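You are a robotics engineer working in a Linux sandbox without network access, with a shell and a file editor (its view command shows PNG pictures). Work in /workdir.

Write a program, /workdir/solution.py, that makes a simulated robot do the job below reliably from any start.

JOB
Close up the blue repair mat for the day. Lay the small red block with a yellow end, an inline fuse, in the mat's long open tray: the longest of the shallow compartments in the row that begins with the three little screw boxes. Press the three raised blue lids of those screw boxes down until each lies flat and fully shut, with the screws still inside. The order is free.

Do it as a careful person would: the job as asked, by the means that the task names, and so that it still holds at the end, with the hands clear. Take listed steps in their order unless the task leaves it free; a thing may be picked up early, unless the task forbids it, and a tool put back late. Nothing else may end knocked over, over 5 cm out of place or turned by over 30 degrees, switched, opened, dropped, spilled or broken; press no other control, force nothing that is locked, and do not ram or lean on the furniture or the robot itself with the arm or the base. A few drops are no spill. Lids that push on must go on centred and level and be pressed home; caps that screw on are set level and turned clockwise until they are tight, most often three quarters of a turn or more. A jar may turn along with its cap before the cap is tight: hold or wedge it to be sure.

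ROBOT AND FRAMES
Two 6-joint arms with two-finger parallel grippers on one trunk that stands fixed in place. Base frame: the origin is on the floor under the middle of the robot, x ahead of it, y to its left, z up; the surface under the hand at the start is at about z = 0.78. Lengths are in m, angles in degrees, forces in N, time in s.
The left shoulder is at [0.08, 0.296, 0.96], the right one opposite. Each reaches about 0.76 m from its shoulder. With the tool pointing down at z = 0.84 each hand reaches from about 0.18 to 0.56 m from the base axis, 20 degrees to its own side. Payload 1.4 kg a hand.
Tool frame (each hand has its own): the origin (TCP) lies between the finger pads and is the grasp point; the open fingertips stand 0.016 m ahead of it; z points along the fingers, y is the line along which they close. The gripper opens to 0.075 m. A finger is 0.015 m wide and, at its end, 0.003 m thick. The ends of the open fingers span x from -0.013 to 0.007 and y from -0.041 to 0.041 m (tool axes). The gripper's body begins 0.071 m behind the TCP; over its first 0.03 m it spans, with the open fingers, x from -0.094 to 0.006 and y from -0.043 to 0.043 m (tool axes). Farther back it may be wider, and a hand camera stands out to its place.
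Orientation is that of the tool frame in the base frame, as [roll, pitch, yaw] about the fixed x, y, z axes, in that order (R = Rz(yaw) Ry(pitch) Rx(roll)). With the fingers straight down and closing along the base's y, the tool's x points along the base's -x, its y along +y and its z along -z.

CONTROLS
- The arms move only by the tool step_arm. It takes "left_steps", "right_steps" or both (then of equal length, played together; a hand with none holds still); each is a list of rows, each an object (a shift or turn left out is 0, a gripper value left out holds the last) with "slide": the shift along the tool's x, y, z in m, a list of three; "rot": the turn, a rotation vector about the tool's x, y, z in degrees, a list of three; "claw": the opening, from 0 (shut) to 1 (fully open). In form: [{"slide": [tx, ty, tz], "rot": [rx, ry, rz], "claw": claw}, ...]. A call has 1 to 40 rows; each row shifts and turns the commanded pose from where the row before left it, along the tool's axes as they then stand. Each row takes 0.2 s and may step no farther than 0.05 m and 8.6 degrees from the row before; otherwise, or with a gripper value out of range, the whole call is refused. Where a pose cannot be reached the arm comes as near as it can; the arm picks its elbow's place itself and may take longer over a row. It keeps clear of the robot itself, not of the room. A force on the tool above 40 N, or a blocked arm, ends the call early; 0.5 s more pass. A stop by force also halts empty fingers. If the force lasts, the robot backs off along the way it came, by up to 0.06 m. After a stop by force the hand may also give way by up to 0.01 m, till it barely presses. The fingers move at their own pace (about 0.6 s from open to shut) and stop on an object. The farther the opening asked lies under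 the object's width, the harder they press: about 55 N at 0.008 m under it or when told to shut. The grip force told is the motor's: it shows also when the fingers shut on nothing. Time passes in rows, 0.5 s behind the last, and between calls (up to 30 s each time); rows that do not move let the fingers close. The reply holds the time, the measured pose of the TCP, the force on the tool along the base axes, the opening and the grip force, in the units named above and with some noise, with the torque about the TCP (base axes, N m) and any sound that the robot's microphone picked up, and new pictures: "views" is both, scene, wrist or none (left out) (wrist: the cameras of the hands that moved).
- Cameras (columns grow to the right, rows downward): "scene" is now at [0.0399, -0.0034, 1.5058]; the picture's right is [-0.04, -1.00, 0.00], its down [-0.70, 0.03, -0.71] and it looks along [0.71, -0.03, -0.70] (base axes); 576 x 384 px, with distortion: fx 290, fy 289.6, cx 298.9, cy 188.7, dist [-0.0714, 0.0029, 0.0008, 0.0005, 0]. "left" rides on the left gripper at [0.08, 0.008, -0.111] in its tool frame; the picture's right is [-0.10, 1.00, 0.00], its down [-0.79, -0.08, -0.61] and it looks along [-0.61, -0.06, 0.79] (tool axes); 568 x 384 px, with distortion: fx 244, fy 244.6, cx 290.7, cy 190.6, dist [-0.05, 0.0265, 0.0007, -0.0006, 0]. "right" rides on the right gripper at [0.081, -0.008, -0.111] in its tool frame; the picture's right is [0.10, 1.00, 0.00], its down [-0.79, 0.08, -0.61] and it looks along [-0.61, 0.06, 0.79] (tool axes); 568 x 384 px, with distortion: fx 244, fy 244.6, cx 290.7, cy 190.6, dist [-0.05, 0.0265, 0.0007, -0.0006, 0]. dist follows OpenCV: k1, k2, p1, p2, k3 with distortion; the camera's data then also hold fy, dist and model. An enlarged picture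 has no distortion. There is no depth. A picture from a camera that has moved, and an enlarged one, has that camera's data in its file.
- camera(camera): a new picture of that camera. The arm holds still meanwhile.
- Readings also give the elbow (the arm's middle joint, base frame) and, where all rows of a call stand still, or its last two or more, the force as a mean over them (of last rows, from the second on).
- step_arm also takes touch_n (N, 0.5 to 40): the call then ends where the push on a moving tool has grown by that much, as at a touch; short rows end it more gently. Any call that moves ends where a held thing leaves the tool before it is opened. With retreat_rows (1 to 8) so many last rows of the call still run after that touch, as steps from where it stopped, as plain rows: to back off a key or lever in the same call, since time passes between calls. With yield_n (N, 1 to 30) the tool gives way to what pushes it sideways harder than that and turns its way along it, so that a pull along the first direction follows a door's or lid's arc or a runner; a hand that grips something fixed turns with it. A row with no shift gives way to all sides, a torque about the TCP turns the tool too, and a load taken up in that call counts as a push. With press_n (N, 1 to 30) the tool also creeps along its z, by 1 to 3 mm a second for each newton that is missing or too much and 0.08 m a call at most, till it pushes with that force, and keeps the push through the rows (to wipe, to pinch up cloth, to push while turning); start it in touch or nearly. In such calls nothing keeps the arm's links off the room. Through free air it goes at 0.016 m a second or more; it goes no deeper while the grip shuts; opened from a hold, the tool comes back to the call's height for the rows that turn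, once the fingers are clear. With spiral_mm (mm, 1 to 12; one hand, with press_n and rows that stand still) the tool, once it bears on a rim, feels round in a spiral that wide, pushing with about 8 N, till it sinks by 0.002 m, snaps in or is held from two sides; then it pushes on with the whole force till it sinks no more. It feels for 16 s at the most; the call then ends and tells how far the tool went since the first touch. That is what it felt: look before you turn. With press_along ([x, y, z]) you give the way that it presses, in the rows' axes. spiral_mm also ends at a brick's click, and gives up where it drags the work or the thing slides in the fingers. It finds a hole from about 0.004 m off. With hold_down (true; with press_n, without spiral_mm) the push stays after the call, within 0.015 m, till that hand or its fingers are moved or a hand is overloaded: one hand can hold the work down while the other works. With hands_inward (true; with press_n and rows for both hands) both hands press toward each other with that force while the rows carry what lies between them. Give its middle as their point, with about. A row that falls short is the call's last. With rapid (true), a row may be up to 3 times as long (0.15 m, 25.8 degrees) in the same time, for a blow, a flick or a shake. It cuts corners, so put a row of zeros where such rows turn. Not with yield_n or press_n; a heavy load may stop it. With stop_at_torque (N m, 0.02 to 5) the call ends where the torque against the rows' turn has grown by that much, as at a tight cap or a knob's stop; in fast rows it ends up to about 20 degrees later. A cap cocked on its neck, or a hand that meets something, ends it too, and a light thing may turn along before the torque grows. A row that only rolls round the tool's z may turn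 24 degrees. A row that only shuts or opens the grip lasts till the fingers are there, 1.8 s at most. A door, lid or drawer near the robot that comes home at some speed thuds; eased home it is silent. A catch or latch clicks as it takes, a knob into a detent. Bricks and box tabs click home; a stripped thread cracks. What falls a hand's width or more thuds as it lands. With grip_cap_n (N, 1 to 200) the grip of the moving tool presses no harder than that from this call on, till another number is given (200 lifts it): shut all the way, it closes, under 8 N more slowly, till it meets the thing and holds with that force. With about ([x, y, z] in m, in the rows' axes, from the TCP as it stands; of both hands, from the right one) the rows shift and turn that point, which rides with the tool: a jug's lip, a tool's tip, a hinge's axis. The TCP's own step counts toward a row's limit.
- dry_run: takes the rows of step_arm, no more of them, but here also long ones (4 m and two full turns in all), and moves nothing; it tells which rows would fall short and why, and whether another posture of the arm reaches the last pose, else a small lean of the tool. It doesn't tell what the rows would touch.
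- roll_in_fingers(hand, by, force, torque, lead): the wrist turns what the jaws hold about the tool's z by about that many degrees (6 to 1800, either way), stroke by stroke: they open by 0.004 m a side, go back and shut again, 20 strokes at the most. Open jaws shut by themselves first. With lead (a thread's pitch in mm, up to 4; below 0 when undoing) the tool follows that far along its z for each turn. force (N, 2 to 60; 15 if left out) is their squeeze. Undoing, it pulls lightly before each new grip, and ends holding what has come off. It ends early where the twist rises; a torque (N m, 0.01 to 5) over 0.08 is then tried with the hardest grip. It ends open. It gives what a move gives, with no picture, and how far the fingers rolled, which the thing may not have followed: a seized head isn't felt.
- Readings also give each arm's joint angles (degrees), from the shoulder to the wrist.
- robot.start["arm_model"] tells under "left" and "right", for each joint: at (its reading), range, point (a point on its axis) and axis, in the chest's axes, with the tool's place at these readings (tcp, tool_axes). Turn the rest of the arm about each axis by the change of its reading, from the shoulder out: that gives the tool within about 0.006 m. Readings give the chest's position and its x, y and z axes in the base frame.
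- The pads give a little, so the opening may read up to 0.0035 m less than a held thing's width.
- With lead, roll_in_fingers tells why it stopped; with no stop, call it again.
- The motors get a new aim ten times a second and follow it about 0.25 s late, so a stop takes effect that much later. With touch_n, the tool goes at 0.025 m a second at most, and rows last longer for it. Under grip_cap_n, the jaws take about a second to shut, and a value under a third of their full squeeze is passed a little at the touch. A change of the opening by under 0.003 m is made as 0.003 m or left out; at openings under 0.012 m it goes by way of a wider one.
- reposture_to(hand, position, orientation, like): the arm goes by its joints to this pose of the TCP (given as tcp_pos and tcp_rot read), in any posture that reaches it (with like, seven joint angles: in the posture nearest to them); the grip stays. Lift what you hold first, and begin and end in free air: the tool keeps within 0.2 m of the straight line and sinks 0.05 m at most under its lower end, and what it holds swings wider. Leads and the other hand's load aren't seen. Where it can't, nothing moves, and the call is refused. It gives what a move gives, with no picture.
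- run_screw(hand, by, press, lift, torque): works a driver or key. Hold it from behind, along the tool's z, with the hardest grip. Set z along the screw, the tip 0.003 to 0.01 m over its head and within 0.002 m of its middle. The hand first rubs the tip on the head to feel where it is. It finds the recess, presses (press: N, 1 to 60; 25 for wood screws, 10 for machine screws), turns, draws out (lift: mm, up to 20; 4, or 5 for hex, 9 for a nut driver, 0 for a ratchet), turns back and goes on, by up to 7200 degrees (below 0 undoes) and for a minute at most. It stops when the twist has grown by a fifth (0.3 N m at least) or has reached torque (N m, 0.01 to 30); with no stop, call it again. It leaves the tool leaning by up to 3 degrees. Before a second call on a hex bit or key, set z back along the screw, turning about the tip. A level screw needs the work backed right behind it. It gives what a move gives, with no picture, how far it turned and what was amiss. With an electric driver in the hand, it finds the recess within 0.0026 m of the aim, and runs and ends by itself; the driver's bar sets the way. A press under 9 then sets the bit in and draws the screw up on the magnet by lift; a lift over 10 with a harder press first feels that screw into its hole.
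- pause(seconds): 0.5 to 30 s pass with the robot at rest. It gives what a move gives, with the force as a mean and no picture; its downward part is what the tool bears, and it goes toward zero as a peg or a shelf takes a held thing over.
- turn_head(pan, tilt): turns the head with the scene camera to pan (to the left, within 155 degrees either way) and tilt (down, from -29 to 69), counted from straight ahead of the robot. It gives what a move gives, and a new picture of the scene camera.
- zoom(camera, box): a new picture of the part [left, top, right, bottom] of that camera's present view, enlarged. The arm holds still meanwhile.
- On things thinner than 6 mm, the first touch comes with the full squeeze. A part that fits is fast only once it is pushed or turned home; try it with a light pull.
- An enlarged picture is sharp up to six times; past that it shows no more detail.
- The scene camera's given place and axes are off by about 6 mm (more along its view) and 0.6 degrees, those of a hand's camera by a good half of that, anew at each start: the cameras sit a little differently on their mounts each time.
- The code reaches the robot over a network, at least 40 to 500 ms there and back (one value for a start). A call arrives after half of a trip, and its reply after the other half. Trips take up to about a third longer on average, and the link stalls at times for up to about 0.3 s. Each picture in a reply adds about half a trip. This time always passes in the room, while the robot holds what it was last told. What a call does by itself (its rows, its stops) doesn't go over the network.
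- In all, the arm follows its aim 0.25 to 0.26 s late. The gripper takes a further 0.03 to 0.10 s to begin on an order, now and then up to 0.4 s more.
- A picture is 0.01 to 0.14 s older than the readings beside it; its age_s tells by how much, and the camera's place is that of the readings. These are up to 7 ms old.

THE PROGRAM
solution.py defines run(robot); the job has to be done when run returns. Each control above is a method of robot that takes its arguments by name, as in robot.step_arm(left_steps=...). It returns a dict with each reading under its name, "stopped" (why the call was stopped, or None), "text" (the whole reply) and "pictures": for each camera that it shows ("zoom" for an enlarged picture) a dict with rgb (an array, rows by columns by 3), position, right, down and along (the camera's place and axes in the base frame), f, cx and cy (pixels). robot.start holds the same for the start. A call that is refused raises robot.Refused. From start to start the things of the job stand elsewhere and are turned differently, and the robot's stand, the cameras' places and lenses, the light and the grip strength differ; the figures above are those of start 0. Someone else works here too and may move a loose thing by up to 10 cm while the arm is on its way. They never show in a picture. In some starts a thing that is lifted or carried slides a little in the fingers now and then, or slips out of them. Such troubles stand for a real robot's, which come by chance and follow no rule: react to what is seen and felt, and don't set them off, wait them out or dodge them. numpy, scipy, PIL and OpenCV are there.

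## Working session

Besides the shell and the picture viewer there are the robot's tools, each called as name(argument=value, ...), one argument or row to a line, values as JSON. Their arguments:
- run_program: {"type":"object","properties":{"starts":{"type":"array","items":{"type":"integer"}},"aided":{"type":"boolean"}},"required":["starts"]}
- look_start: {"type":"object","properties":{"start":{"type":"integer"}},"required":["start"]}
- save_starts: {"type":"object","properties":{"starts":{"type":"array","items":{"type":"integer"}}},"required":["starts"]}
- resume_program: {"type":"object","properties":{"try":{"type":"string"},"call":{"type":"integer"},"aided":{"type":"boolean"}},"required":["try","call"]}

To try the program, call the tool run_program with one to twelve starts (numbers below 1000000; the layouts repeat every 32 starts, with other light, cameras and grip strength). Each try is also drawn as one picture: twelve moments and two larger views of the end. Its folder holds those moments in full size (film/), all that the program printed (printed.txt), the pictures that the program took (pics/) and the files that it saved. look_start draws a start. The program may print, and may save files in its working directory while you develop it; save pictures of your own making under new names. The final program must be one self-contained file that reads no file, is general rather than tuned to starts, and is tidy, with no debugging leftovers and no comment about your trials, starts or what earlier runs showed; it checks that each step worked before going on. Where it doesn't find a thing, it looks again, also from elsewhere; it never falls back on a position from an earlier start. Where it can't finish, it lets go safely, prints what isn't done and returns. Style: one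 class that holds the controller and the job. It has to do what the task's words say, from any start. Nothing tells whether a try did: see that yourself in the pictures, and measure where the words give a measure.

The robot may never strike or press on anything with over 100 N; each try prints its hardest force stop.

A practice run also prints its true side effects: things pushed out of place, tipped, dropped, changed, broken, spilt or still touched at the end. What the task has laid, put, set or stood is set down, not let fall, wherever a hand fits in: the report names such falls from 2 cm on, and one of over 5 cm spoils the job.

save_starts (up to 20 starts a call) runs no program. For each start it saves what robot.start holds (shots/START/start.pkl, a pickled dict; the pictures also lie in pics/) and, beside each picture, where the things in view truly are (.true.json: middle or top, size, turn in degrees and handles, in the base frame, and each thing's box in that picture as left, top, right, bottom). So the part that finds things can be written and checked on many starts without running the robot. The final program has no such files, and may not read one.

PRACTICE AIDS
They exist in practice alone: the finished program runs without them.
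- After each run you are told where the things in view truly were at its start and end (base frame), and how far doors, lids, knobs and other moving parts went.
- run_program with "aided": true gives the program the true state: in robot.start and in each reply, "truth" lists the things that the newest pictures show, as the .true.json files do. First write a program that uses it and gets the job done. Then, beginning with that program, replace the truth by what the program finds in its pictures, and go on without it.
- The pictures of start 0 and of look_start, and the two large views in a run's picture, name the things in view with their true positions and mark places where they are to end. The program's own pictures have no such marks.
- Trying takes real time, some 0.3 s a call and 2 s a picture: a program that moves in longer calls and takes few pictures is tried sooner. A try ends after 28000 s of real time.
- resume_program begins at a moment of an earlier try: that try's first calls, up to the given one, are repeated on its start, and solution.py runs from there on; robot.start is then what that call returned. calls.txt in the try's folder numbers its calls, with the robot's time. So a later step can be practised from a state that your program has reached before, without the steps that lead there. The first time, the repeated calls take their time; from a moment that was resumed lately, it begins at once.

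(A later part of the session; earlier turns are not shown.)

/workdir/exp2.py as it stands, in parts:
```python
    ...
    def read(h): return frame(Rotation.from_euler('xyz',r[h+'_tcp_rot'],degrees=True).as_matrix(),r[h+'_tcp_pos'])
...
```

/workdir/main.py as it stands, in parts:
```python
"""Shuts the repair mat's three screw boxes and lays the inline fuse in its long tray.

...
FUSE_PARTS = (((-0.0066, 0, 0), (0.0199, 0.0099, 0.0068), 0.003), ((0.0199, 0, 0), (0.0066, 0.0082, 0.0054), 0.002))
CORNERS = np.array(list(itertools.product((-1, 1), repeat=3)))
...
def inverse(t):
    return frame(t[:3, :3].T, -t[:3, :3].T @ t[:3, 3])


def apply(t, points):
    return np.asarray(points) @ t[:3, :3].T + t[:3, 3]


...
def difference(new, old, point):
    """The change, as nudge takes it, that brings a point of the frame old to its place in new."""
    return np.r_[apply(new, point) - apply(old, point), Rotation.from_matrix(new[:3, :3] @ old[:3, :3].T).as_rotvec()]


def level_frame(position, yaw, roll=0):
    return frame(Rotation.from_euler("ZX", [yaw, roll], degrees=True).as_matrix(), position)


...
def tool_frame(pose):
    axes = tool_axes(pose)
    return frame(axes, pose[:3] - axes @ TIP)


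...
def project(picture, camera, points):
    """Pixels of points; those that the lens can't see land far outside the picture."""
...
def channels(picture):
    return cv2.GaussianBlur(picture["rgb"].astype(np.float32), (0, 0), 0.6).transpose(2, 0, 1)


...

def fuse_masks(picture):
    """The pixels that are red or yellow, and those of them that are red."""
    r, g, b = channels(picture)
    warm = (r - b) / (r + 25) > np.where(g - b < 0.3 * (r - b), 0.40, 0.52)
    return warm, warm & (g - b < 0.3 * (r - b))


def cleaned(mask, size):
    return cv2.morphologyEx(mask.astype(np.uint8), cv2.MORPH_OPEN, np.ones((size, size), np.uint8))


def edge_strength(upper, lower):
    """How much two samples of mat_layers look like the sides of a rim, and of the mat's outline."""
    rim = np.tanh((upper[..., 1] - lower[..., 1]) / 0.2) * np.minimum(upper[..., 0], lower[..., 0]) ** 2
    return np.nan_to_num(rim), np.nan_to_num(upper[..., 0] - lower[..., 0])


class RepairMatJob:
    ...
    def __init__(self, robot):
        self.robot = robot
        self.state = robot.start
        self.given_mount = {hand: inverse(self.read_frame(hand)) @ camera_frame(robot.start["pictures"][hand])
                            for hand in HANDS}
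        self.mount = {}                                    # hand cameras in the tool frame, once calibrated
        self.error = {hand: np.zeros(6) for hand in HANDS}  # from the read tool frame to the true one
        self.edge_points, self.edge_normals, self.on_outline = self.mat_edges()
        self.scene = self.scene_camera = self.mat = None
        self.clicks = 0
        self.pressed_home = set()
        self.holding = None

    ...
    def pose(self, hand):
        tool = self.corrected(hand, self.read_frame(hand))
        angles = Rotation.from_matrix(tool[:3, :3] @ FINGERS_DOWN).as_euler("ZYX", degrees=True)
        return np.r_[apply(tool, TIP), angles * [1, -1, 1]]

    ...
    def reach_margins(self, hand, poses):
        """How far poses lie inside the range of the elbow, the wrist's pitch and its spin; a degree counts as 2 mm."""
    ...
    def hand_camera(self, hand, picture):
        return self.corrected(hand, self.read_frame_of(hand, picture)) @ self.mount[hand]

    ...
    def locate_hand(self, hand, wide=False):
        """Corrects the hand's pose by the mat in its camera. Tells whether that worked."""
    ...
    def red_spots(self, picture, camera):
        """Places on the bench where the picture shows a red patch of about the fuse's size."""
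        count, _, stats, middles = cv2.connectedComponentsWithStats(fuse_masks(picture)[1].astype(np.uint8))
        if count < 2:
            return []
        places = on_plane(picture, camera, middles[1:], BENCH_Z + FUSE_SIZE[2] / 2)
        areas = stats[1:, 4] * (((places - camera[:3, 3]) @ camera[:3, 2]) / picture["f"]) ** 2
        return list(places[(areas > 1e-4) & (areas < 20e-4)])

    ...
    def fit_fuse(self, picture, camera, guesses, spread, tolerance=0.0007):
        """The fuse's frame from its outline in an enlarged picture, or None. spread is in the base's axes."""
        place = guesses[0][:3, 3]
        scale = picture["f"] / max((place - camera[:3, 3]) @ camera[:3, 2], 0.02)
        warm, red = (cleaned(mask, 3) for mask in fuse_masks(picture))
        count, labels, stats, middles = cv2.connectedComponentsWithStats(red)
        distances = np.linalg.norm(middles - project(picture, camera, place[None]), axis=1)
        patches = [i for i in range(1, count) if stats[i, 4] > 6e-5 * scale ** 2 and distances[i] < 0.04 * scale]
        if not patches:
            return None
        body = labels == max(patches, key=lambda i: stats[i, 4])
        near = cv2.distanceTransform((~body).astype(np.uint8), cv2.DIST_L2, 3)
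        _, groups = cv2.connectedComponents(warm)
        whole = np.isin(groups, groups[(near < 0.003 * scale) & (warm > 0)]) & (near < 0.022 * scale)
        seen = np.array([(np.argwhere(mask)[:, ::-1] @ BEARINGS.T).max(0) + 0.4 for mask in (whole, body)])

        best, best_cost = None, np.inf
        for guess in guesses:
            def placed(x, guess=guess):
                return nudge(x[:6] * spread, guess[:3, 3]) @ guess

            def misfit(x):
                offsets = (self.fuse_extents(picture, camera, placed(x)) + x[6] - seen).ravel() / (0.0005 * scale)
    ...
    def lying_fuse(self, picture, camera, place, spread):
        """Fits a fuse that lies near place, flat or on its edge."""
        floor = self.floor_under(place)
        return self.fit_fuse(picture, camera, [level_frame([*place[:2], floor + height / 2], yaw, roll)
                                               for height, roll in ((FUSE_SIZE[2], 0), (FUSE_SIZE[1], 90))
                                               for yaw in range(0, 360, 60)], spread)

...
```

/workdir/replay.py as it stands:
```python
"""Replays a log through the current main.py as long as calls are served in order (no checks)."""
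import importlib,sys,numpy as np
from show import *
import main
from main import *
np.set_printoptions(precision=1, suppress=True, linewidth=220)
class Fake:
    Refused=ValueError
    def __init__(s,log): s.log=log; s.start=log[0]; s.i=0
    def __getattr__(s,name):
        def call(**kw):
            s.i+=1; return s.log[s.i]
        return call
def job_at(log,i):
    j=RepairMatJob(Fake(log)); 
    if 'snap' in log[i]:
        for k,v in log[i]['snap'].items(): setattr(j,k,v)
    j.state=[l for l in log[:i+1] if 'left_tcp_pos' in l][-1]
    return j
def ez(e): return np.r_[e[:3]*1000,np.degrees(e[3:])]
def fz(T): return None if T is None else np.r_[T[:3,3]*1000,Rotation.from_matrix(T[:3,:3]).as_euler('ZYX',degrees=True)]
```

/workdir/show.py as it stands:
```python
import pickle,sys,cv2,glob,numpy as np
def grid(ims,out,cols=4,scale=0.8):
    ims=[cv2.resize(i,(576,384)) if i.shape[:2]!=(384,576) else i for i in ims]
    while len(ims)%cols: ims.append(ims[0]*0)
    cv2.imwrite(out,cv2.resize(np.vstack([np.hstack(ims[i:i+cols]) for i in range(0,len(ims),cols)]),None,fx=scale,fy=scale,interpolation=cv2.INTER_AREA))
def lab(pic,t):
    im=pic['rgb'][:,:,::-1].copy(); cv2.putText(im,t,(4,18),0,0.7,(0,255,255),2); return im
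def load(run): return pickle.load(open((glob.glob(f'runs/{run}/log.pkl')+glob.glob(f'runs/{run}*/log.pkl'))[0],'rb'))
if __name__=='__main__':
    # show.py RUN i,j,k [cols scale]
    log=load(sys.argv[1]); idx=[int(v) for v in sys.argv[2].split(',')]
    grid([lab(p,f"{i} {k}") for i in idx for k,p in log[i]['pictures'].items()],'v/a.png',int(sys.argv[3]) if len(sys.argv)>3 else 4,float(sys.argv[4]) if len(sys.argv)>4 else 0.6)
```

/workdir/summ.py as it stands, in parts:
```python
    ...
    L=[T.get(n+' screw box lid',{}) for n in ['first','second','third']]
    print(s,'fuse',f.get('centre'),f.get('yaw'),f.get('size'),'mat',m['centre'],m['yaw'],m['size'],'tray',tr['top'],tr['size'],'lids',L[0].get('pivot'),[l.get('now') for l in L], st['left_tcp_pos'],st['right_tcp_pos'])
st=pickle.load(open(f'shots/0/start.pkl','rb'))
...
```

```bash
cd /workdir && sed -n '/plan/,$p' runs/009_start59/dbg.txt | grep -v "lids\|mat True" | head -48 | cut -c1-200; python3 -c "
from show import *
l=load('009_start59')
print([(i,x['tag'].split('/')[-2:]) for i,x in enumerate(l) if x.get('stopped')]); print([i for i,x in enumerate(l) if 'fuse_from_hand' in x['tag'] and x['call']=='camera'])"
```

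```text
[66] plan {'hand': 'right', 'angles': array([ 49.5,  38. , -12. ]), 'turn': 172.0, 'lay_yaw': 90.286, 'size': 0.02, 'gap': 0.034}
[67]    move r t 93.8 at [361.3 -59.6 882.    0.3   0.2   0.8] err [-0.2  3.1  3. ] F [-5.2, -5.4, -3.0] gap 0.075  
[68] calib right [-1.4 -2.4  3. ]
[70] locate right True [ 8.3 -4.5  0.  -2.   3.6  3.2]
[70] plan {'hand': 'right', 'angles': array([65.5, 38. , -4. ]), 'turn': 188.0, 'lay_yaw': 90.286, 'size': 0.02, 'gap': 0.046}
[71]    move r t 100.8 at [452.2 -22.6 852.7  65.3  36.8  -4.3] err [ 0.9 -2.9 -6.3] F [5.6, 3.2, 0.2] gap 0.046  
[73] locate right False [ 8.3 -4.5  0.  -2.   3.6  3.2]
[74]    move r t 105.5 at [651.7 -14.7 859.1  66.5  39.5  -5.4] err [ 2.2  4.  15.4] F [-13.7, -4.6, -0.2] gap 0.046  
[77] fuse hand None ([0.639, -0.034, 0.786], -123.0, 0)
[81]    move r t 114.9 at [591.  -39.5 888.8  61.3  29.5   4. ] err [-4.1 -1.8  8.8] F [11.8, 3.9, 0.5] gap 0.046  
[82]    move r t 118.9 at [ 283.3 -465.2  977.     0.2    2.8   -0.5] err [ 3.3 -5.2  7. ] F [0.6, 0.4, 2.7] gap 0.046  
[86] fuse scene [ 646.1  -24.9  786.5 -122.6   -0.2    0.2] 2870 in mat [304.8 -33.7] ([0.639, -0.034, 0.786], -123.0, 0)
[86] plan {'hand': 'right', 'angles': array([65.4, 38. , -4. ]), 'turn': 188.0, 'lay_yaw': 90.296, 'size': 0.02, 'gap': 0.046}
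[87]    move r t 125.6 at [359.2 -57.3 879.5   0.3  -0.8   1.2] err [-2.3  5.4  0.5] F [-6.7, -5.2, -0.6] gap 0.075  
[89] locate right True [ 8.5 -5.4 -0.9 -2.3  3.9  3.2]
[89] plan {'hand': 'right', 'angles': array([65.4, 38. , -4. ]), 'turn': 188.0, 'lay_yaw': 90.296, 'size': 0.02, 'gap': 0.046}
[90]    move r t 132.2 at [448.  -22.5 855.1  64.7  36.5  -3.7] err [-3.2 -2.8 -3.9] F [2.3, 2.5, 2.4] gap 0.046  
[92] locate right False [ 8.5 -5.4 -0.9 -2.3  3.9  3.2]
[93]    move r t 136.7 at [653.1 -17.1 853.6  66.6  39.   -5.5] err [3.6 1.6 9.9] F [-13.0, -5.6, -0.6] gap 0.046  
[96] fuse hand [ 654.9  -21.4  797.2 -123.3    1.8   -0.9] ([0.639, -0.034, 0.786], -123.0, 0)
[98]    move r t 143.9 at [638.3 -20.  855.6  64.1  36.9  -1.7] err [-20.6  -7.8 -24.4] F [-24.6, -9.9, -9.7] gap 0.046  
[102]    move r t 150.0 at [585.2 -44.9 911.4  60.7  30.1   4.3] err [ 0.6 -0.9 31.4] F [10.5, 3.8, 3.7] gap 0.046  
[103]    move r t 153.8 at [ 279.2 -457.2  971.5   -0.2   -0.4   -0.3] err [-0.8  2.8  1.5] F [-3.4, 2.8, -2.3] gap 0.046  
[107] fuse scene [ 641.8  -23.4  786.5 -126.1   -0.6   -0.1] 2708 in mat [300.4 -32.2] ([0.635, -0.032, 0.786], -126.0, 0)
[107] plan {'hand': 'right', 'angles': array([45.9, 34. , -4. ]), 'turn': 172.0, 'lay_yaw': 90.269, 'size': 0.02, 'gap': 0.034}
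[108]    move r t 160.2 at [361.6 -64.8 882.9   0.7   0.    0.8] err [ 0.  -2.3  3.9] F [-5.0, -4.7, -1.1] gap 0.075  
[110] locate right True [ 7.7 -5.1 -0.8 -2.3  3.7  3.2]
[110] plan {'hand': 'right', 'angles': array([45.9, 34. , -4. ]), 'turn': 172.0, 'lay_yaw': 90.269, 'size': 0.02, 'gap': 0.034}
[111]    move r t 166.0 at [449.6 -19.5 849.7  45.5  32.2  -4.5] err [-1.7 -0.4 -9.3] F [2.7, 3.4, -0.7] gap 0.0342  
[113] locate right False [ 7.7 -5.1 -0.8 -2.3  3.7  3.2]
[114]    move r t 170.5 at [647.  -16.8 855.6  46.4  36.   -4.6] err [ 0.9  1.3 12.3] F [-13.9, -6.5, -1.6] gap 0.0342  
[117] fuse hand [ 650.4  -19.9  797.2 -125.2    2.3   -0.4] ([0.635, -0.032, 0.786], -126.0, 0)
[121]    move r t 180.2 at [617.7 -31.4 884.2  45.9  30.1  -1.9] err [-13.5  -6.6   4.2] F [10.2, 5.4, 1.0] gap 0.0342  
[122]    move r t 184.2 at [ 281.8 -462.1  978.4   -0.1    0.3   -0.7] err [ 1.8 -2.1  8.4] F [2.9, -1.2, 2.3] gap 0.0342  
[126] fuse scene [ 635.8  -20.1  786.5 -136.8   -0.2    0.1] 2524 in mat [294.4 -28.9] ([0.629, -0.029, 0.786], -138.0, 0)
[126] plan {'hand': 'right', 'angles': array([43.2, 32. , -4. ]), 'turn': 180.0, 'lay_yaw': 90.276, 'size': 0.02, 'gap': 0.034}
[127]    move r t 190.7 at [356.6 -59.6 879.7   0.4   0.1   0.8] err [-4.9  3.   0.7] F [-7.0, -5.8, -2.0] gap 0.075  
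[129] locate right True [ 7.9 -5.1 -0.9 -2.4  3.7  3.3]
[129] plan {'hand': 'right', 'angles': array([43.2, 32. , -4. ]), 'turn': 180.0, 'lay_yaw': 90.276, 'size': 0.02, 'gap': 0.034}
[130]    move r t 196.5 at [451.5 -18.2 850.8  43.1  30.4  -4.3] err [ 0.2 -1.7 -8.2] F [4.2, 4.2, -0.8] gap 0.0339  
[132] locate right False [ 7.9 -5.1 -0.9 -2.4  3.7  3.3]
[133]    move r t 201.1 at [645.6 -13.2 859.9  43.2  34.2  -4.5] err [ 5.   2.4 16.7] F [-4.8, -2.0, 1.8] gap 0.0339  
[136] fuse hand None ([0.629, -0.029, 0.786], -138.0, 0)
[137]    move r t 206.0 at [613.8 -29.6 909.2  42.7  30.8  -3.6] err [-10.2  -5.   29.2] F [11.3, 6.4, 0.8] gap 0.0339  
[138]    move r t 210.1 at [ 289.1 -464.4  971.3    0.7    3.    -0.1] err [ 9.1 -4.4  1.3] F [2.1, -1.4, 2.6] gap 0.0339  
[142] fuse scene [ 635.9  -20.2  786.5 -136.7   -0.     0.2] 2398 in mat [294.5 -28.9] ([0.629, -0.029, 0.786], -138.0, 0)
[142] plan {'hand': 'right', 'angles': array([51.3, 34. , -4. ]), 'turn': 188.0, 'lay_yaw': 90.266, 'size': 0.02, 'gap': 0.034}
[143]    move r t 216.7 at [361.3 -61.  884.8   0.3  -0.3   1.3] err [-0.2  1.6  5.8] F [-6.2, -4.4, -1.6] gap 0.0745  
[(25, ['shut_lid', 'move']), (78, ['rise', 'move']), (79, ['rise', 'move']), (80, ['rise', 'move']), (97, ['approach_fuse', 'move']), (99, ['rise', 'move']), (100, ['rise', 'move']), (101, ['rise', 'move']), (118, ['approach_fuse', 'move']), (119, ['rise', 'move']), (120, ['rise', 'move'])]
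[76, 95, 116, 135, 151, 155, 159]
```

View /workdir/runs/009_start59/film.png

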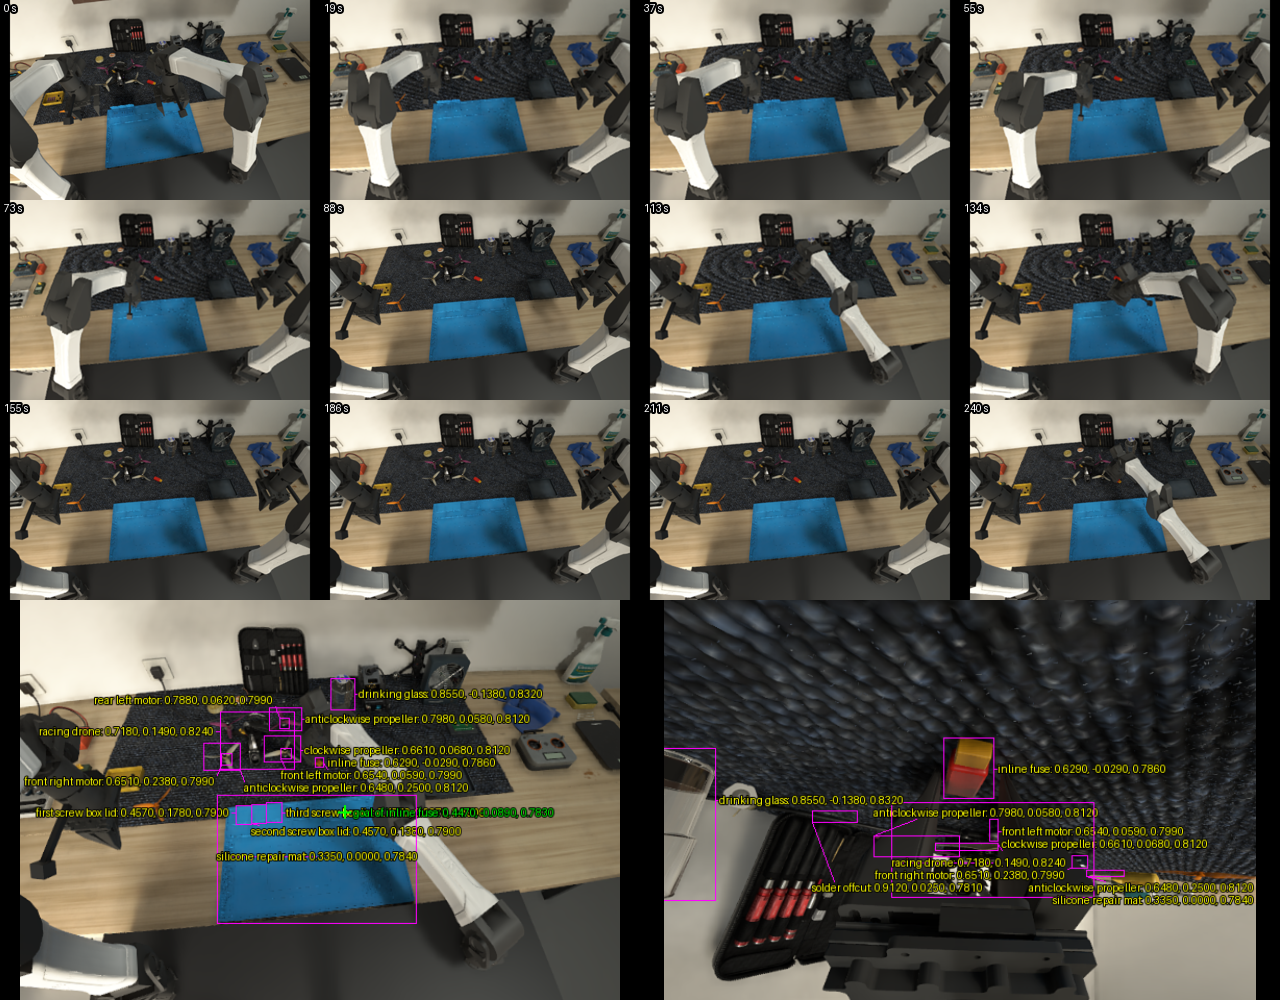

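```bash
cd /workdir && python3 - <<'E'
from replay import *
for run,idx in (('009_start59',(71,74,78,79,80,81,93,97,98,99,100,101,114,118,119,133,149,153,157)),):
    l=load(run)
    for i in idx:
        j=job_at(l,i); x=l[i]
        if 'right_force' not in x: continue
        print(i,x['right_joint angles'],x['right_force'],fz(tool_frame(j.pose('right')))[:3],j.reach_margins('right',j.pose('right')[None]).ravel()*1000,(x['stopped'] or '')[:16],[t[:30]+t[-50:] for t in x['text'].split('\n') if 'reach' in t])
l=load('009_start37'); print([(i,x['tag'].split('/')[-2:],x['right_joint angles']) for i,x in enumerate(l) if x.get('stopped')]); print([i for i,x in enumerate(l) if 'fuse_from_hand' in x['tag'] and x['call']=='camera'])
E
grep "plan\|fuse \|locate right" runs/009_start37/dbg.txt | cut -c1-150; python3 show.py 009_start59 73,76,77,95,96,132,135,136,151,152,159,160 4 0.65
```

```text
71 [33.7, 23.8, 0.0, 109.6, 7.5, 77.8, -23.2] [5.6, 3.2, 0.2] [447.1 -30.7 865.5] [170.3 161.1 189.5]  []
74 [22.8, 69.4, 0.0, 28.5, 42.6, 69.9, -32.0] [-13.7, -4.6, -0.2] [646.3 -23.4 871.4] [  4.3  90.8 172. ]  []
78 [22.9, 71.2, 0.0, 26.5, 47.9, 70.0, -32.0] [8.7, 3.9, -0.6] [631.4 -29.3 854.8] [  3.4  80.6 172. ] stopped in row 2 []
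79 [22.9, 70.3, 0.0, 27.2, 52.3, 69.9, -32.0] [11.0, 4.6, -0.6] [614.9 -36.3 852.1] [  3.9  72.1 172.1] stopped in row 3 []
80 [22.9, 70.4, 0.0, 28.2, 57.4, 69.9, -32.0] [-9.4, -4.0, -3.7] [592.9 -44.8 838.9] [  4.1  61.3 172. ] stopped in row 3 []
81 [22.9, 64.7, 0.0, 25.6, 63.0, 69.8, -32.1] [11.8, 3.9, 0.5] [588.2 -47.  902.7] [  2.8  50.1 171.7]  []
93 [22.7, 69.1, 0.0, 30.2, 41.2, 70.1, -32.1] [-13.0, -5.6, -0.6] [647.7 -25.7 866. ] [  5.2  93.3 171.7]  []
97 [22.6, 75.3, 0.0, 26.3, 39.3, 69.2, -31.4] [2.1, -0.2, -1.5] [653.6 -20.9 828.5] [  3.1  97.5 173. ] stopped in row 4 []
98 [22.7, 69.2, 0.0, 28.0, 46.7, 69.3, -31.5] [-24.6, -9.9, -9.7] [633.7 -28.5 868.4] [  4.3  83.1 173.1]  []
99 [22.7, 70.1, 0.0, 28.2, 48.8, 69.2, -31.5] [13.5, 4.8, -0.8] [624.7 -32.5 853.9] [  4.3  78.9 172.9] stopped in row 2 []
100 [22.7, 68.0, 0.0, 27.4, 55.5, 69.2, -31.5] [7.9, 3.3, 0.2] [606.6 -40.2 869.1] [  3.7  65.1 173. ] stopped in row 3 []
101 [22.6, 69.2, 0.0, 28.5, 60.4, 69.2, -31.6] [-7.6, -2.7, -6.0] [583.  -50.9 845.3] [  4.2  54.9 172.7] stopped in row 2 []
114 [25.7, 66.4, 0.0, 34.1, 39.2, 84.1, -13.8] [-13.9, -6.5, -1.6] [639.6 -22.7 868.5] [  8.3  97.9 208.3]  []
118 [25.4, 74.5, 0.0, 25.7, 39.7, 83.2, -14.7] [4.6, 1.8, -0.3] [651.2 -19.1 835. ] [  3.   97.1 206.7] stopped in row 4 []
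119 [25.4, 74.4, 0.0, 26.7, 44.5, 83.1, -14.7] [-6.9, -3.4, -1.7] [631.2 -27.3 819.8] [  3.6  87.7 206.7] stopped in row 3 []
133 [26.6, 73.9, 0.0, 17.4, 49.9, 86.7, -10.9] [-4.8, -2.0, 1.8] [638.2 -18.4 873.1] [  0.1  75.2 214.3]  []
149 [25.8, 66.4, 0.0, 33.6, 39.8, 81.6, -18.4] [-13.4, -5.9, -1.0] [638.4 -18.2 871.2] [  8.   96.8 199.2]  []
153 [25.8, 72.9, 0.0, 31.6, 37.9, 81.6, -17.9] [-13.6, -6.2, -0.7] [639.2 -17.4 818.3] [  6.6 100.7 200.2]  []
157 [25.7, 76.5, 0.0, 23.1, 40.3, 81.9, -16.4] [-29.2, -14.2, 3.7] [651.3 -13.2 828.7] [  1.9  95.8 203.1]  []
[(41, ['shut_lid', 'move'], [-30.9, 7.3, 0.0, 95.5, 76.7, 90.6, -30.9]), (97, ['approach_fuse', 'move'], [17.4, 79.1, 0.0, 24.2, 43.3, 58.0, -47.8])]
[75, 91, 95, 112, 116, 133, 137, 153, 157, 173, 177]
[6] fuse scene [618.3 -89.3 786.5  79.2   0.2  -0.1] 2250 in mat [267.6 -40. ] ([0.602, -0.09, 0.786], 80.0, 0)
[65] fuse scene [618.1 -89.2 786.5  79.3   0.2  -0.1] 2349 in mat [267.3 -40.1] ([0.602, -0.09, 0.786], 80.0, 0)
[65] plan {'hand': 'right', 'angles': array([79.3, 32. , -8. ]), 'turn': 0.0, 'lay_yaw': 89.871, 'size': 0.02, 'gap': 0.046}
[69] locate right True [13.8 -5.1  2.3  0.2  3.4 -1.1]
[69] plan {'hand': 'right', 'angles': array([79.3, 24. , -8. ]), 'turn': 0.0, 'lay_yaw': 89.871, 'size': 0.02, 'gap': 0.046}
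[72] locate right True [10.4 -9.9 -4.  -0.2  2.9 -1. ]
[76] fuse hand [670.9 -51.8 788.9  84.8   0.7  -0. ] ([0.651, -0.052, 0.786], 85.0, 0)
[82] fuse scene [667.6 -51.7 786.5  84.5   0.6  -0.1] 3012 in mat [316.8  -2.6] ([0.651, -0.052, 0.786], 85.0, 0)
[82] plan {'hand': 'right', 'angles': array([ 76.5,  44. , -12. ]), 'turn': -8.0, 'lay_yaw': 89.873, 'size': 0.02, 'gap': 0.034}
[85] locate right True [13.6 -7.3  1.5 -0.   3.6 -1.1]
[85] plan {'hand': 'right', 'angles': array([76.5, 44. , -8. ]), 'turn': -8.0, 'lay_yaw': 89.873, 'size': 0.02, 'gap': 0.034}
[88] locate right True [ 11.7 -11.6  -4.7  -0.7   3.8  -0.3]
[92] fuse hand [677.5 -51.9 791.3  85.3   1.4   0.1] ([0.651, -0.052, 0.786], 85.0, 0)
[96] fuse hand [677.6 -50.9 789.4  85.7   1.5   0.2] ([0.651, -0.052, 0.786], 85.0, 0)
[103] fuse scene [660.9 -51.3 786.5  72.    0.1  -0.3] 2856 in mat [310.   -2.1] ([0.645, -0.051, 0.786], 73.0, 0)
[103] plan {'hand': 'right', 'angles': array([72., 40., -8.]), 'turn': 0.0, 'lay_yaw': 89.868, 'size': 0.02, 'gap': 0.046}
[106] locate right True [14.  -7.4  1.5  0.   3.8 -0.9]
[106] plan {'hand': 'right', 'angles': array([72., 38., -8.]), 'turn': 0.0, 'lay_yaw': 89.868, 'size': 0.02, 'gap': 0.046}
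[109] locate right True [ 11.3 -11.5  -4.7  -0.8   3.4  -0.3]
[113] fuse hand [668.1 -51.7 791.3  72.6   1.3  -0.2] ([0.645, -0.051, 0.786], 73.0, 0)
[118] fuse hand None ([0.643, -0.051, 0.786], 71.0, 0)
[124] fuse scene [660.2 -51.  786.5  69.8  -0.2  -0.4] 2826 in mat [309.4  -1.8] ([0.643, -0.051, 0.786], 71.0, 0)
[124] plan {'hand': 'right', 'angles': array([69.8, 44. , -4. ]), 'turn': 0.0, 'lay_yaw': 89.876, 'size': 0.02, 'gap': 0.046}
[127] locate right True [13.4 -6.9  1.4  0.1  3.8 -1. ]
[127] plan {'hand': 'right', 'angles': array([69.8, 42. , -4. ]), 'turn': 0.0, 'lay_yaw': 89.876, 'size': 0.02, 'gap': 0.046}
[130] locate right True [ 11.2 -11.5  -4.9  -0.7   3.4  -0.3]
[134] fuse hand [667.9 -51.9 791.5  70.9   1.5  -0. ] ([0.643, -0.051, 0.786], 71.0, 0)
[138] fuse hand None ([0.643, -0.051, 0.786], 71.0, 0)
[144] fuse scene [660.2 -51.  786.5  69.8  -0.2  -0.4] 2826 in mat [309.3  -1.8] ([0.643, -0.051, 0.786], 71.0, 0)
[144] plan {'hand': 'right', 'angles': array([69.8, 44. , -4. ]), 'turn': 0.0, 'lay_yaw': 89.874, 'size': 0.02, 'gap': 0.046}
[147] locate right True [14.  -7.   1.8  0.   3.9 -1. ]
[147] plan {'hand': 'right', 'angles': array([69.8, 42. , -4. ]), 'turn': 0.0, 'lay_yaw': 89.874, 'size': 0.02, 'gap': 0.046}
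[150] locate right True [ 11.2 -11.3  -4.9  -0.6   3.4  -0.4]
[154] fuse hand [666.  -52.3 790.9  70.7   1.3  -0.1] ([0.643, -0.051, 0.786], 71.0, 0)
[158] fuse hand None ([0.643, -0.051, 0.786], 71.0, 0)
[164] fuse scene [657.9 -50.7 786.5  64.8   0.4  -0.3] 2802 in mat [307.   -1.6] ([0.641, -0.051, 0.786], 66.0, 0)
[164] plan {'hand': 'right', 'angles': array([64.8, 42. , -4. ]), 'turn': 0.0, 'lay_yaw': 89.889, 'size': 0.02, 'gap': 0.046}
[167] locate right True [14.4 -7.3  1.4  0.1  4.1 -0.9]
[167] plan {'hand': 'right', 'angles': array([56.8, 36. , -4. ]), 'turn': -8.0, 'lay_yaw': 89.889, 'size': 0.02, 'gap': 0.046}
[170] locate right False [14.4 -7.3  1.4  0.1  4.1 -0.9]
[174] fuse hand [661.2 -46.6 794.5  65.6   0.3   0.4] ([0.641, -0.051, 0.786], 66.0, 0)
[178] fuse hand [662.  -46.5 795.3  66.    0.8   0.4] ([0.641, -0.051, 0.786], 66.0, 0)
[194] locate right True [12.5 -7.6 -1.3 -0.3  4.8 -0.5]
[200] locate right True [12.5 -6.6 -1.1 -0.1  4.7 -0.5]
[217] fuse scene [ 462.1 -139.9  789.4   92.1   -0.7    0.1] 0 in mat [111.4 -91.2] ([0.446, -0.141, 0.789], 92.0, 0)
```

View /workdir/v/a.png

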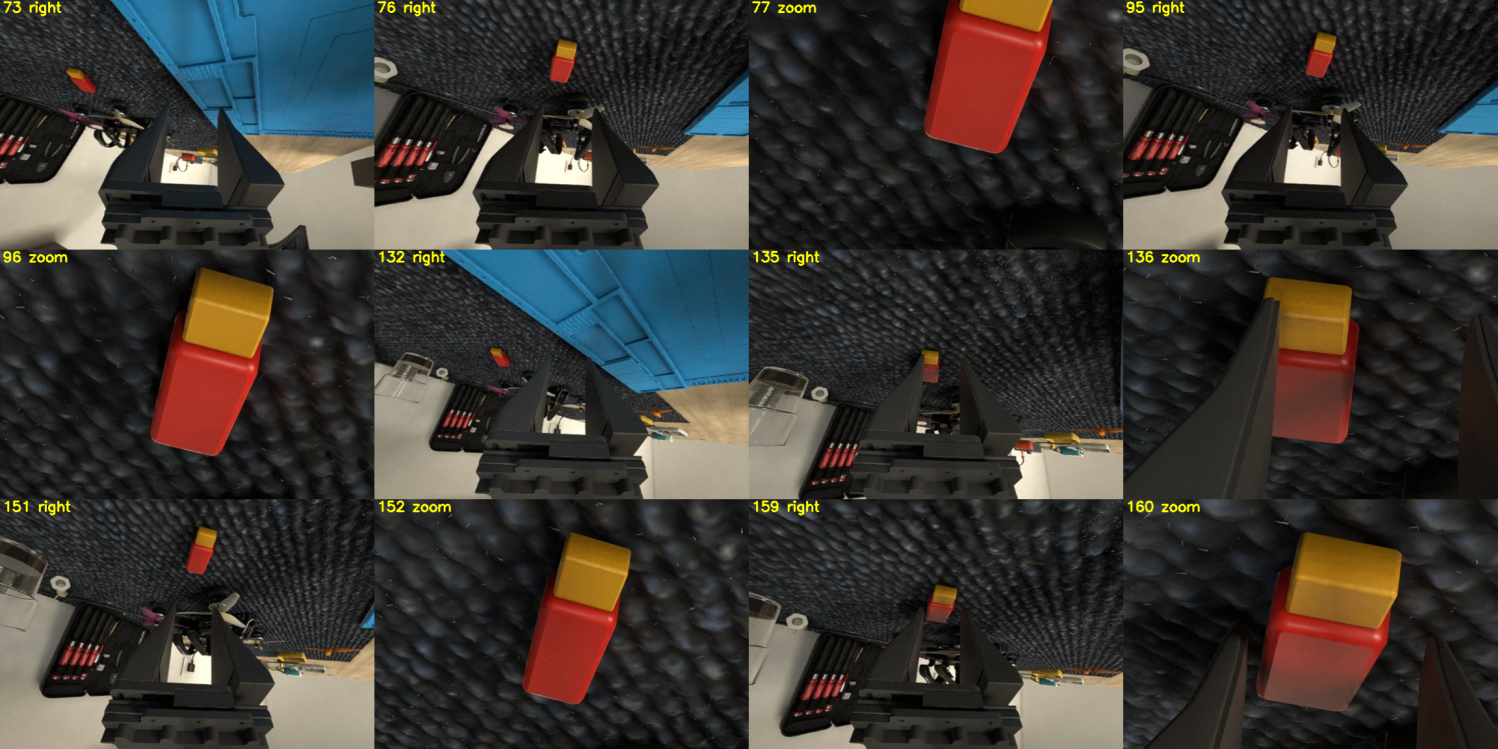

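```bash
cd /workdir && python3 - <<'E'
from replay import *
import glob,os
l=load('009_start59')
print(l[134]['right_tcp_pos'],l[134]['right_joint angles'],l[133]['right_tcp_pos'])
for i in (73,92,113,132,148):
    if 'right' not in l[i]['pictures']: continue
    j=job_at(l,i); j.robot.i=i-2; e=j.error['right'].copy(); ok=j.locate_hand('right',True); print(i,ok,ez(e),ez(j.error['right']))
for i in (136,160):
    p=l[i]['pictures']['zoom']['rgb']; print([tuple(int(v) for v in p[y,290]) for y in range(60,330,25)])
for d in sorted(glob.glob('runs/00[89]_*')):
    l=load(d[5:]); pos=[]
    for x in l:
        for t in x.get('truth') or []:
            if t['name']=='inline fuse' and (not pos or np.linalg.norm(np.subtract(t['centre'],pos[-1][0]))>0.02) and t['centre'][2]<0.787: pos.append((t['centre'],t['yaw'],x['tag'].split('/')[-2:]))
    if len(pos)>1: print(d,pos)
E
grep -h calib runs/00[689]_*/dbg.txt | awk '{print $3,$4,$5,$6,$7}' | tr -d '[]' | awk '{n[$1]++;x[$1]+=$2;y[$1]+=$3;z[$1]+=$4} END{for(k in n)print k,n[k],x[k]/n[k],y[k]/n[k],z[k]/n[k]}'; grep -h "touch_down" runs/009_*/dbg.txt | awk '{printf "%s ",$3}'; echo; grep -h "locate.*False" runs/009_*/dbg.txt | wc -l; grep -h held runs/009_*/dbg.txt | cut -c1-150
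```

```text
[0.6091, -0.0241, 0.8208] [26.6, 77.4, 0.0, 19.1, 52.5, 86.7, -10.8] [0.6291, -0.0134, 0.8733]
73 True [ 8.3 -4.5  0.  -2.   3.6  3.2] [  7.6  -4.6 -13.   -4.2   2.1   2.9]
92 True [ 8.5 -5.4 -0.9 -2.3  3.9  3.2] [  7.8  -5.7 -12.7  -3.8   1.6   2.9]
113 True [ 7.7 -5.1 -0.8 -2.3  3.7  3.2] [  8.5  -6.2 -11.7  -5.    4.4   2.9]
132 True [ 7.9 -5.1 -0.9 -2.4  3.7  3.3] [  8.4  -7.  -10.6  -5.5   5.4   2.7]
148 True [ 8.3 -5.1 -1.1 -2.3  3.9  3.3] [  9.2  -6.9 -11.2  -5.3   5.    2.8]
[(113, 76, 11), (143, 97, 13), (132, 91, 28), (149, 105, 31), (106, 23, 11), (109, 47, 38), (94, 46, 38), (94, 55, 46), (109, 54, 47), (123, 58, 49), (16, 15, 15)]
[(103, 69, 7), (131, 88, 10), (164, 113, 21), (150, 104, 37), (147, 102, 37), (149, 30, 19), (154, 31, 22), (137, 64, 55), (136, 66, 57), (106, 64, 54), (96, 68, 58)]
runs/008_start2 [([0.597, -0.073, 0.786], -39.0, ['_run_module_as_main', '_run_code']), ([0.579, -0.133, 0.786], -42.0, ['approach_fuse', 'move'])]
runs/009_start35 [([0.571, -0.211, 0.786], 90.0, ['_run_module_as_main', '_run_code']), ([0.534, -0.181, 0.786], 90.0, ['approach_fuse', 'move'])]
runs/009_start37 [([0.602, -0.09, 0.786], 80.0, ['_run_module_as_main', '_run_code']), ([0.619, -0.077, 0.786], 82.0, ['approach_fuse', 'move']), ([0.651, -0.052, 0.786], 85.0, ['fuse_from_hand', 'hand_picture'])]
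runs/009_start51 [([0.634, -0.201, 0.786], 134.0, ['_run_module_as_main', '_run_code']), ([0.607, -0.251, 0.786], 135.0, ['approach_fuse', 'move']), ([0.59, -0.283, 0.786], 133.0, ['fuse_from_hand', 'hand_picture'])]
left 14 -0.785714 -0.657143 -0.842857
right 11 -0.354545 0.681818 -0.454545
0.0 1.4 1.3 -0.4 8.4 -0.3 -1.3 -3.1 3.9 2.2 -1.3 -4.0 1.7 1.7 0.7 3.4 -1.1 2.4 
6
[95] held [  -5.7    0.2   12.1 -179.3   -4.8  178.9] [-2.4  0.2  2.   0.7  3.3  0.6] ([0.447, -0.143, 0.822], 90.0, 0)
[101] held [  -6.1    0.2   12.8 -179.2   -4.6  178.4] [-0.4  0.   0.7  0.5 -0.2  0. ] ([0.449, -0.142, 0.821], 90.0, 1)
[112] held [   3.7    0.7   14.4   -0.1    2.8 -178.8] [ 0.   0.7  1.6  0.7  4.3 -0.1] ([0.451, -0.139, 0.82], 90.0, 1)
[118] held [   3.4    0.8   15.    -0.3    2.2 -178. ] [-0.4  0.1  0.6  0.7 -0.6 -0.3] ([0.446, -0.139, 0.814], 89.0, 1)
[197] held [  -0.5   -0.6   13.4 -176.7  -43.7  174.5] [-6.7 -0.6  4.3  4.3  4.7 -0.6] ([0.449, -0.13, 0.818], 90.0, 1)
[203] held [   0.7   -0.5   16.2 -176.   -50.8  171.4] [ 1.2  0.1  2.7  1.6  7.2 -1.5] ([0.446, -0.138, 0.814], 91.0, 1)
[100] held [  -0.4    0.1   19.5 -179.3  -49.2  176.7] [ 2.   0.1  5.6  2.3 21.  -1.3] ([0.452, -0.199, 0.821], 89.0, 2)
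[106] held [  -1.5    0.2   21.3 -179.   -49.   175.6] [-1.1  0.1  1.9  0.7 -0.2 -0.5] ([0.448, -0.19, 0.824], 91.0, 1)
[105] held [  4.9   0.3  11.1   0.1   4.4 179.5] [ 1.2  0.3  1.9 -0.8  5.3  0.1] ([0.498, -0.137, 0.81], 90.0, 2)
[111] held [  4.6   0.3  11.7   0.2   4.4 179.8] [-0.3 -0.   0.5  0.3 -0.1  0.1] ([0.497, -0.139, 0.81], 90.0, 3)
[93] held [   0.5    0.3   17.1 -179.5  -47.4 -179.7] [ 5.   0.3  4.7 -0.6 20.5  0.8] ([0.454, -0.091, 0.832], -89.0, 2)
[99] held [ -0.1  -0.1  20.  179.7 -49.6 179.4] [-0.6 -0.4  2.8  0.6  2.2 -1.4] ([0.446, -0.093, 0.823], -90.0, 0)
[98] held [  -6.7    0.4   11.9 -179.    -4.8  178.2] [-2.7  0.4  1.4  1.8  3.7  0.9] ([0.45, -0.094, 0.821], 89.0, 1)
[104] held [  -6.9    0.4   12.2 -179.    -4.7  177.4] [-0.2  0.   0.4  0.9 -0.1 -0.1] ([0.45, -0.092, 0.821], 91.0, 1)
[112] held [  -2.1    0.2   12.4   90.3   -1.8 -160.7] [-0.8  0.2  1.4  0.8  3.6  0.6] ([0.451, -0.19, 0.819], 90.0, 1)
[118] held [  -2.1    0.2   12.4   90.5   -2.  -159.6] [-0.1  0.  -0.   0.2  1.1  0.3] ([0.445, -0.191, 0.812], 90.0, 1)
[95] held [  -4.5    0.7   15.7 -178.   -40.1  176.2] [-1.2  0.7  1.9  3.1  3.2 -0.5] ([0.454, -0.138, 0.824], -90.0, 1)
[101] held [  -5.6    0.7   17.4 -178.4  -40.3  172.1] [-1.1  0.   1.7  3.1  0.3 -3. ] ([0.448, -0.138, 0.812], -89.0, 0)
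```

```bash
cd /workdir && python3 - <<'E'
s=open('main.py').read()
s=s.replace('''def fuse_masks(picture):
    """The pixels that are red or yellow, and those of them that are red."""
    r, g, b = channels(picture)
    warm = (r - b) / (r + 25) > np.where(g - b < 0.3 * (r - b), 0.40, 0.52)
    return warm, warm & (g - b < 0.3 * (r - b))
''','''def fuse_masks(picture):
    """The pixels that are red, those that are yellow, and those that may be red under glare."""
    r, g, b = channels(picture)
    warmth, hue = (r - b) / (r + 25), (g - b) / np.maximum(r - b, 1)
    red = (warmth > 0.40) & (hue < 0.3)
    glare = (warmth > 0.2) & (hue < 0.4) & (r > (0.5 * np.median(r[red]) if red.any() else 255))
    return red, (warmth > 0.5) & (hue >= 0.3), glare & (warmth < 0.5)
''')
s=s.replace("fuse_masks(picture)[1].astype(np.uint8)","fuse_masks(picture)[0].astype(np.uint8)")
s=s.replace('''        warm, red = (cleaned(mask, 3) for mask in fuse_masks(picture))
''','''        red, yellow, glare = fuse_masks(picture)
        red = cleaned(red, 3) | cleaned(glare, 5)
        warm = cleaned(red | yellow, 3)
''')
open('main.py','w').write(s)
E
cat > t4.py <<'E'
from replay import *
import glob,sys
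def draw(p,cam,fuse,im):
    for m,h,r in FUSE_PARTS:
        px=project(p,cam,apply(fuse,m+CORNERS*np.array(h)))
        for a in range(8):
            for b in range(a):
                if (CORNERS[a]!=CORNERS[b]).sum()==1: cv2.line(im,tuple(int(v) for v in px[a]),tuple(int(v) for v in px[b]),(0,255,0),1)
ims=[]; mode=sys.argv[1]
for d in sorted(sum((glob.glob('runs/'+g+'/log.pkl') for g in sys.argv[2:]),[])):
    l=load(d[5:-8])
    for i,x in enumerate(l):
        if x['call']=='zoom' and mode in x['tag']:
            j=job_at(l,i); h=x['kw']['camera']; p=x['pictures']['zoom']; cam=j.hand_camera(h,p)
            tr=[t for y in l[:i+1] for t in y.get('truth') or [] if t['name']=='inline fuse'][-1]
            mt=[t for y in l[:i+1] for t in y.get('truth') or [] if t['name']=='silicone repair mat'][-1]
            T=j.mat@inverse(level_frame([*mt['centre'][:2],0.789],0))@level_frame(tr['centre'],tr['yaw'])
            if mode=='fuse_from_hand':
                f=j.lying_fuse(p,cam,T[:3,3]+[0.003,0.003,0],np.array([0.05,0.05,0.008,0.03,0.03,2]))
            else:
                tool=cam@inverse(j.mount[h]); f=j.fit_fuse(p,j.mount[h],[inverse(tool)@T],np.array([0.008,0.002,0.004,0.08,0.2,0.08]),0.0012); f=None if f is None else tool@f
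            e=None if f is None else ez(difference(f,T,np.zeros(3)))
            if e is None or np.abs(e).max()>6:
                print(d[5:-8],i,e,tr['tilt'])
                im=lab(p,f'{d[5:-8]} {i}')
                red,yel,gl=fuse_masks(p); m=cleaned(red,3)|cleaned(gl,5)
                for mm,c in((m,(255,255,255)),(cleaned(yel,3),(255,0,255))): cv2.drawContours(im,cv2.findContours(mm,cv2.RETR_EXTERNAL,cv2.CHAIN_APPROX_NONE)[0],-1,c,1)
                if f is not None: draw(p,cam,f,im)
                ims.append(im)
            else: print('.',end='')
grid(ims[:12],'v/a.png',4,0.65)
E
python3 t4.py fuse_in_hand '00[89]*'
```

```text
008_start0 93 [ 0.3  1.8 -0.8 21.   0.5 -0.7] 4
008_start0 99 [-0.2 -0.1 -2.2 21.5  1.9 -0.5] 2
008_start2 138 [-1.3 -0.   1.  -7.5  0.6 -0.5] 2
008_start2 144 [-1.6  0.3  1.5 -6.7 -0.4 -1.3] 1
...........009_start39 100 [ -0.6  -3.1  -5.3 -23.6  -0.6   1.1] 2
009_start39 106 [ -0.9  -3.4  -5.2 -21.5  -1.2  -0.1] 1
........009_start57 95 [-2.4  1.9  4.8 -7.2  2.4 -4.1] 1
.
```

View /workdir/v/a.png

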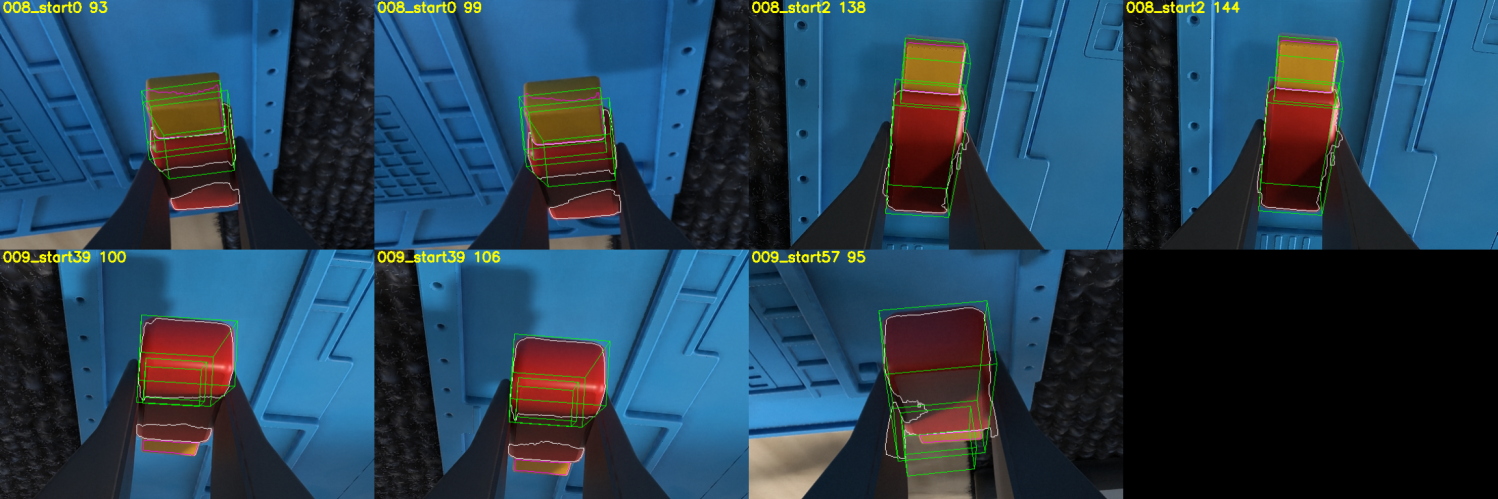

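```bash
cd /workdir && python3 - <<'E'
s=open('main.py').read()
a=s.index("        body = labels == max(patches"); b=s.index("        seen = np.array([(np.argwhere(mask)")
s=s[:a]+'''        body = labels == max(patches, key=lambda i: stats[i, 4])
        body = touching(labels, distance_from(body) < 0.009 * scale)   # a shadow may cut the red in two
        near = distance_from(body)
        whole = touching(cv2.connectedComponents(warm)[1], near < 0.003 * scale) & (near < 0.022 * scale)
'''+s[b:]
s=s.replace('''def edge_strength(''','''def distance_from(mask):
    return cv2.distanceTransform((~mask).astype(np.uint8), cv2.DIST_L2, 3)


def touching(labels, region):
    """The labelled patches that reach into a region."""
    return np.isin(labels, labels[region & (labels > 0)])


def edge_strength(''')
open('main.py','w').write(s)
E
python3 t4.py fuse_in_hand '00[89]*'; echo; python3 t4.py fuse_from_hand '00[89]*'
```

```text
.008_start0 99 [ 0.4 -2.9  1.5  6.   0.4  0.8] 2
008_start2 138 [-1.3 -0.   1.  -7.5  0.6 -0.5] 2
008_start2 144 [-1.6  0.3  1.5 -6.7 -0.4 -1.3] 1
.....................009_start57 95 [-2.4  1.9  4.8 -7.2  2.4 -4.1] 1
.
...................009_start37 92 [ 9.7 -3.   6.8 -2.1  0.1 -0.4] 0
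009_start37 96 [ 8.  -2.6  4.2 -2.7 -0.2  5. ] 0
009_start37 113 [ 6.3 -3.4  6.9 -2.   0.4 -0.4] 0
009_start37 117 [10.2 -2.8  7.1 -2.1  0.  -0.4] 0
009_start37 118 None 0
009_start37 134 [ 8.2 -3.6  6.9 -2.1  0.6 -0.2] 0
009_start37 138 [10.3 -4.2  6.2 -2.1 -0.2 -0.5] 0
009_start37 154 [ 6.3 -4.   6.3 -1.9  0.5 -0.2] 0
009_start37 158 None 0
009_start37 174 [ 2.2  0.8 11.1 -1.   0.8 -0.8] 0
009_start37 178 [ 3.4  0.6 11.3 -1.2  0.5 -0.9] 0
..009_start39 84 [ 0.1  6.7 -0.8 -0.   2.2  0.6] 0
009_start39 88 [ 0.1  6.9 -0.9 -0.2  2.   0.5] 0
009_start41 77 [  3.8 -12.9   7.7   0.1  -0.1   0.1] 0
009_start41 81 [  4.2 -12.5   7.2   0.1   0.   -0. ] 0
009_start41 85 [  4.1 -10.9   7.3   0.2   0.2  -0.1] 0
009_start41 89 [ 3.3 -9.5  7.   0.3  0.1  0.4] 0
....009_start51 78 [ 6.1 -3.7  5.7 -0.2 -0.4 -0. ] 0
009_start51 94 [ 2.  -6.9  3.3 -0.6 -0.8 -0.1] 0
009_start51 98 [ 1.4 -6.9  2.8 -0.6 -0.7 -0.4] 0
..009_start59 77 None 0
009_start59 96 [ 7.6 -0.5 14.9  0.4  0.9 -0.2] 0
009_start59 117 [ 5.3 -0.3 15.4  0.1  0.3 -0.1] 0
009_start59 136 None 0
009_start59 152 [ 5.4  1.  14.7  0.5  0.5  0.5] 0
009_start59 156 [ 9.   1.2 13.9  0.4  0.7  0.3] 0
009_start59 160 [13.8  1.9 17.4  0.6  0.8 -3. ] 0
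```

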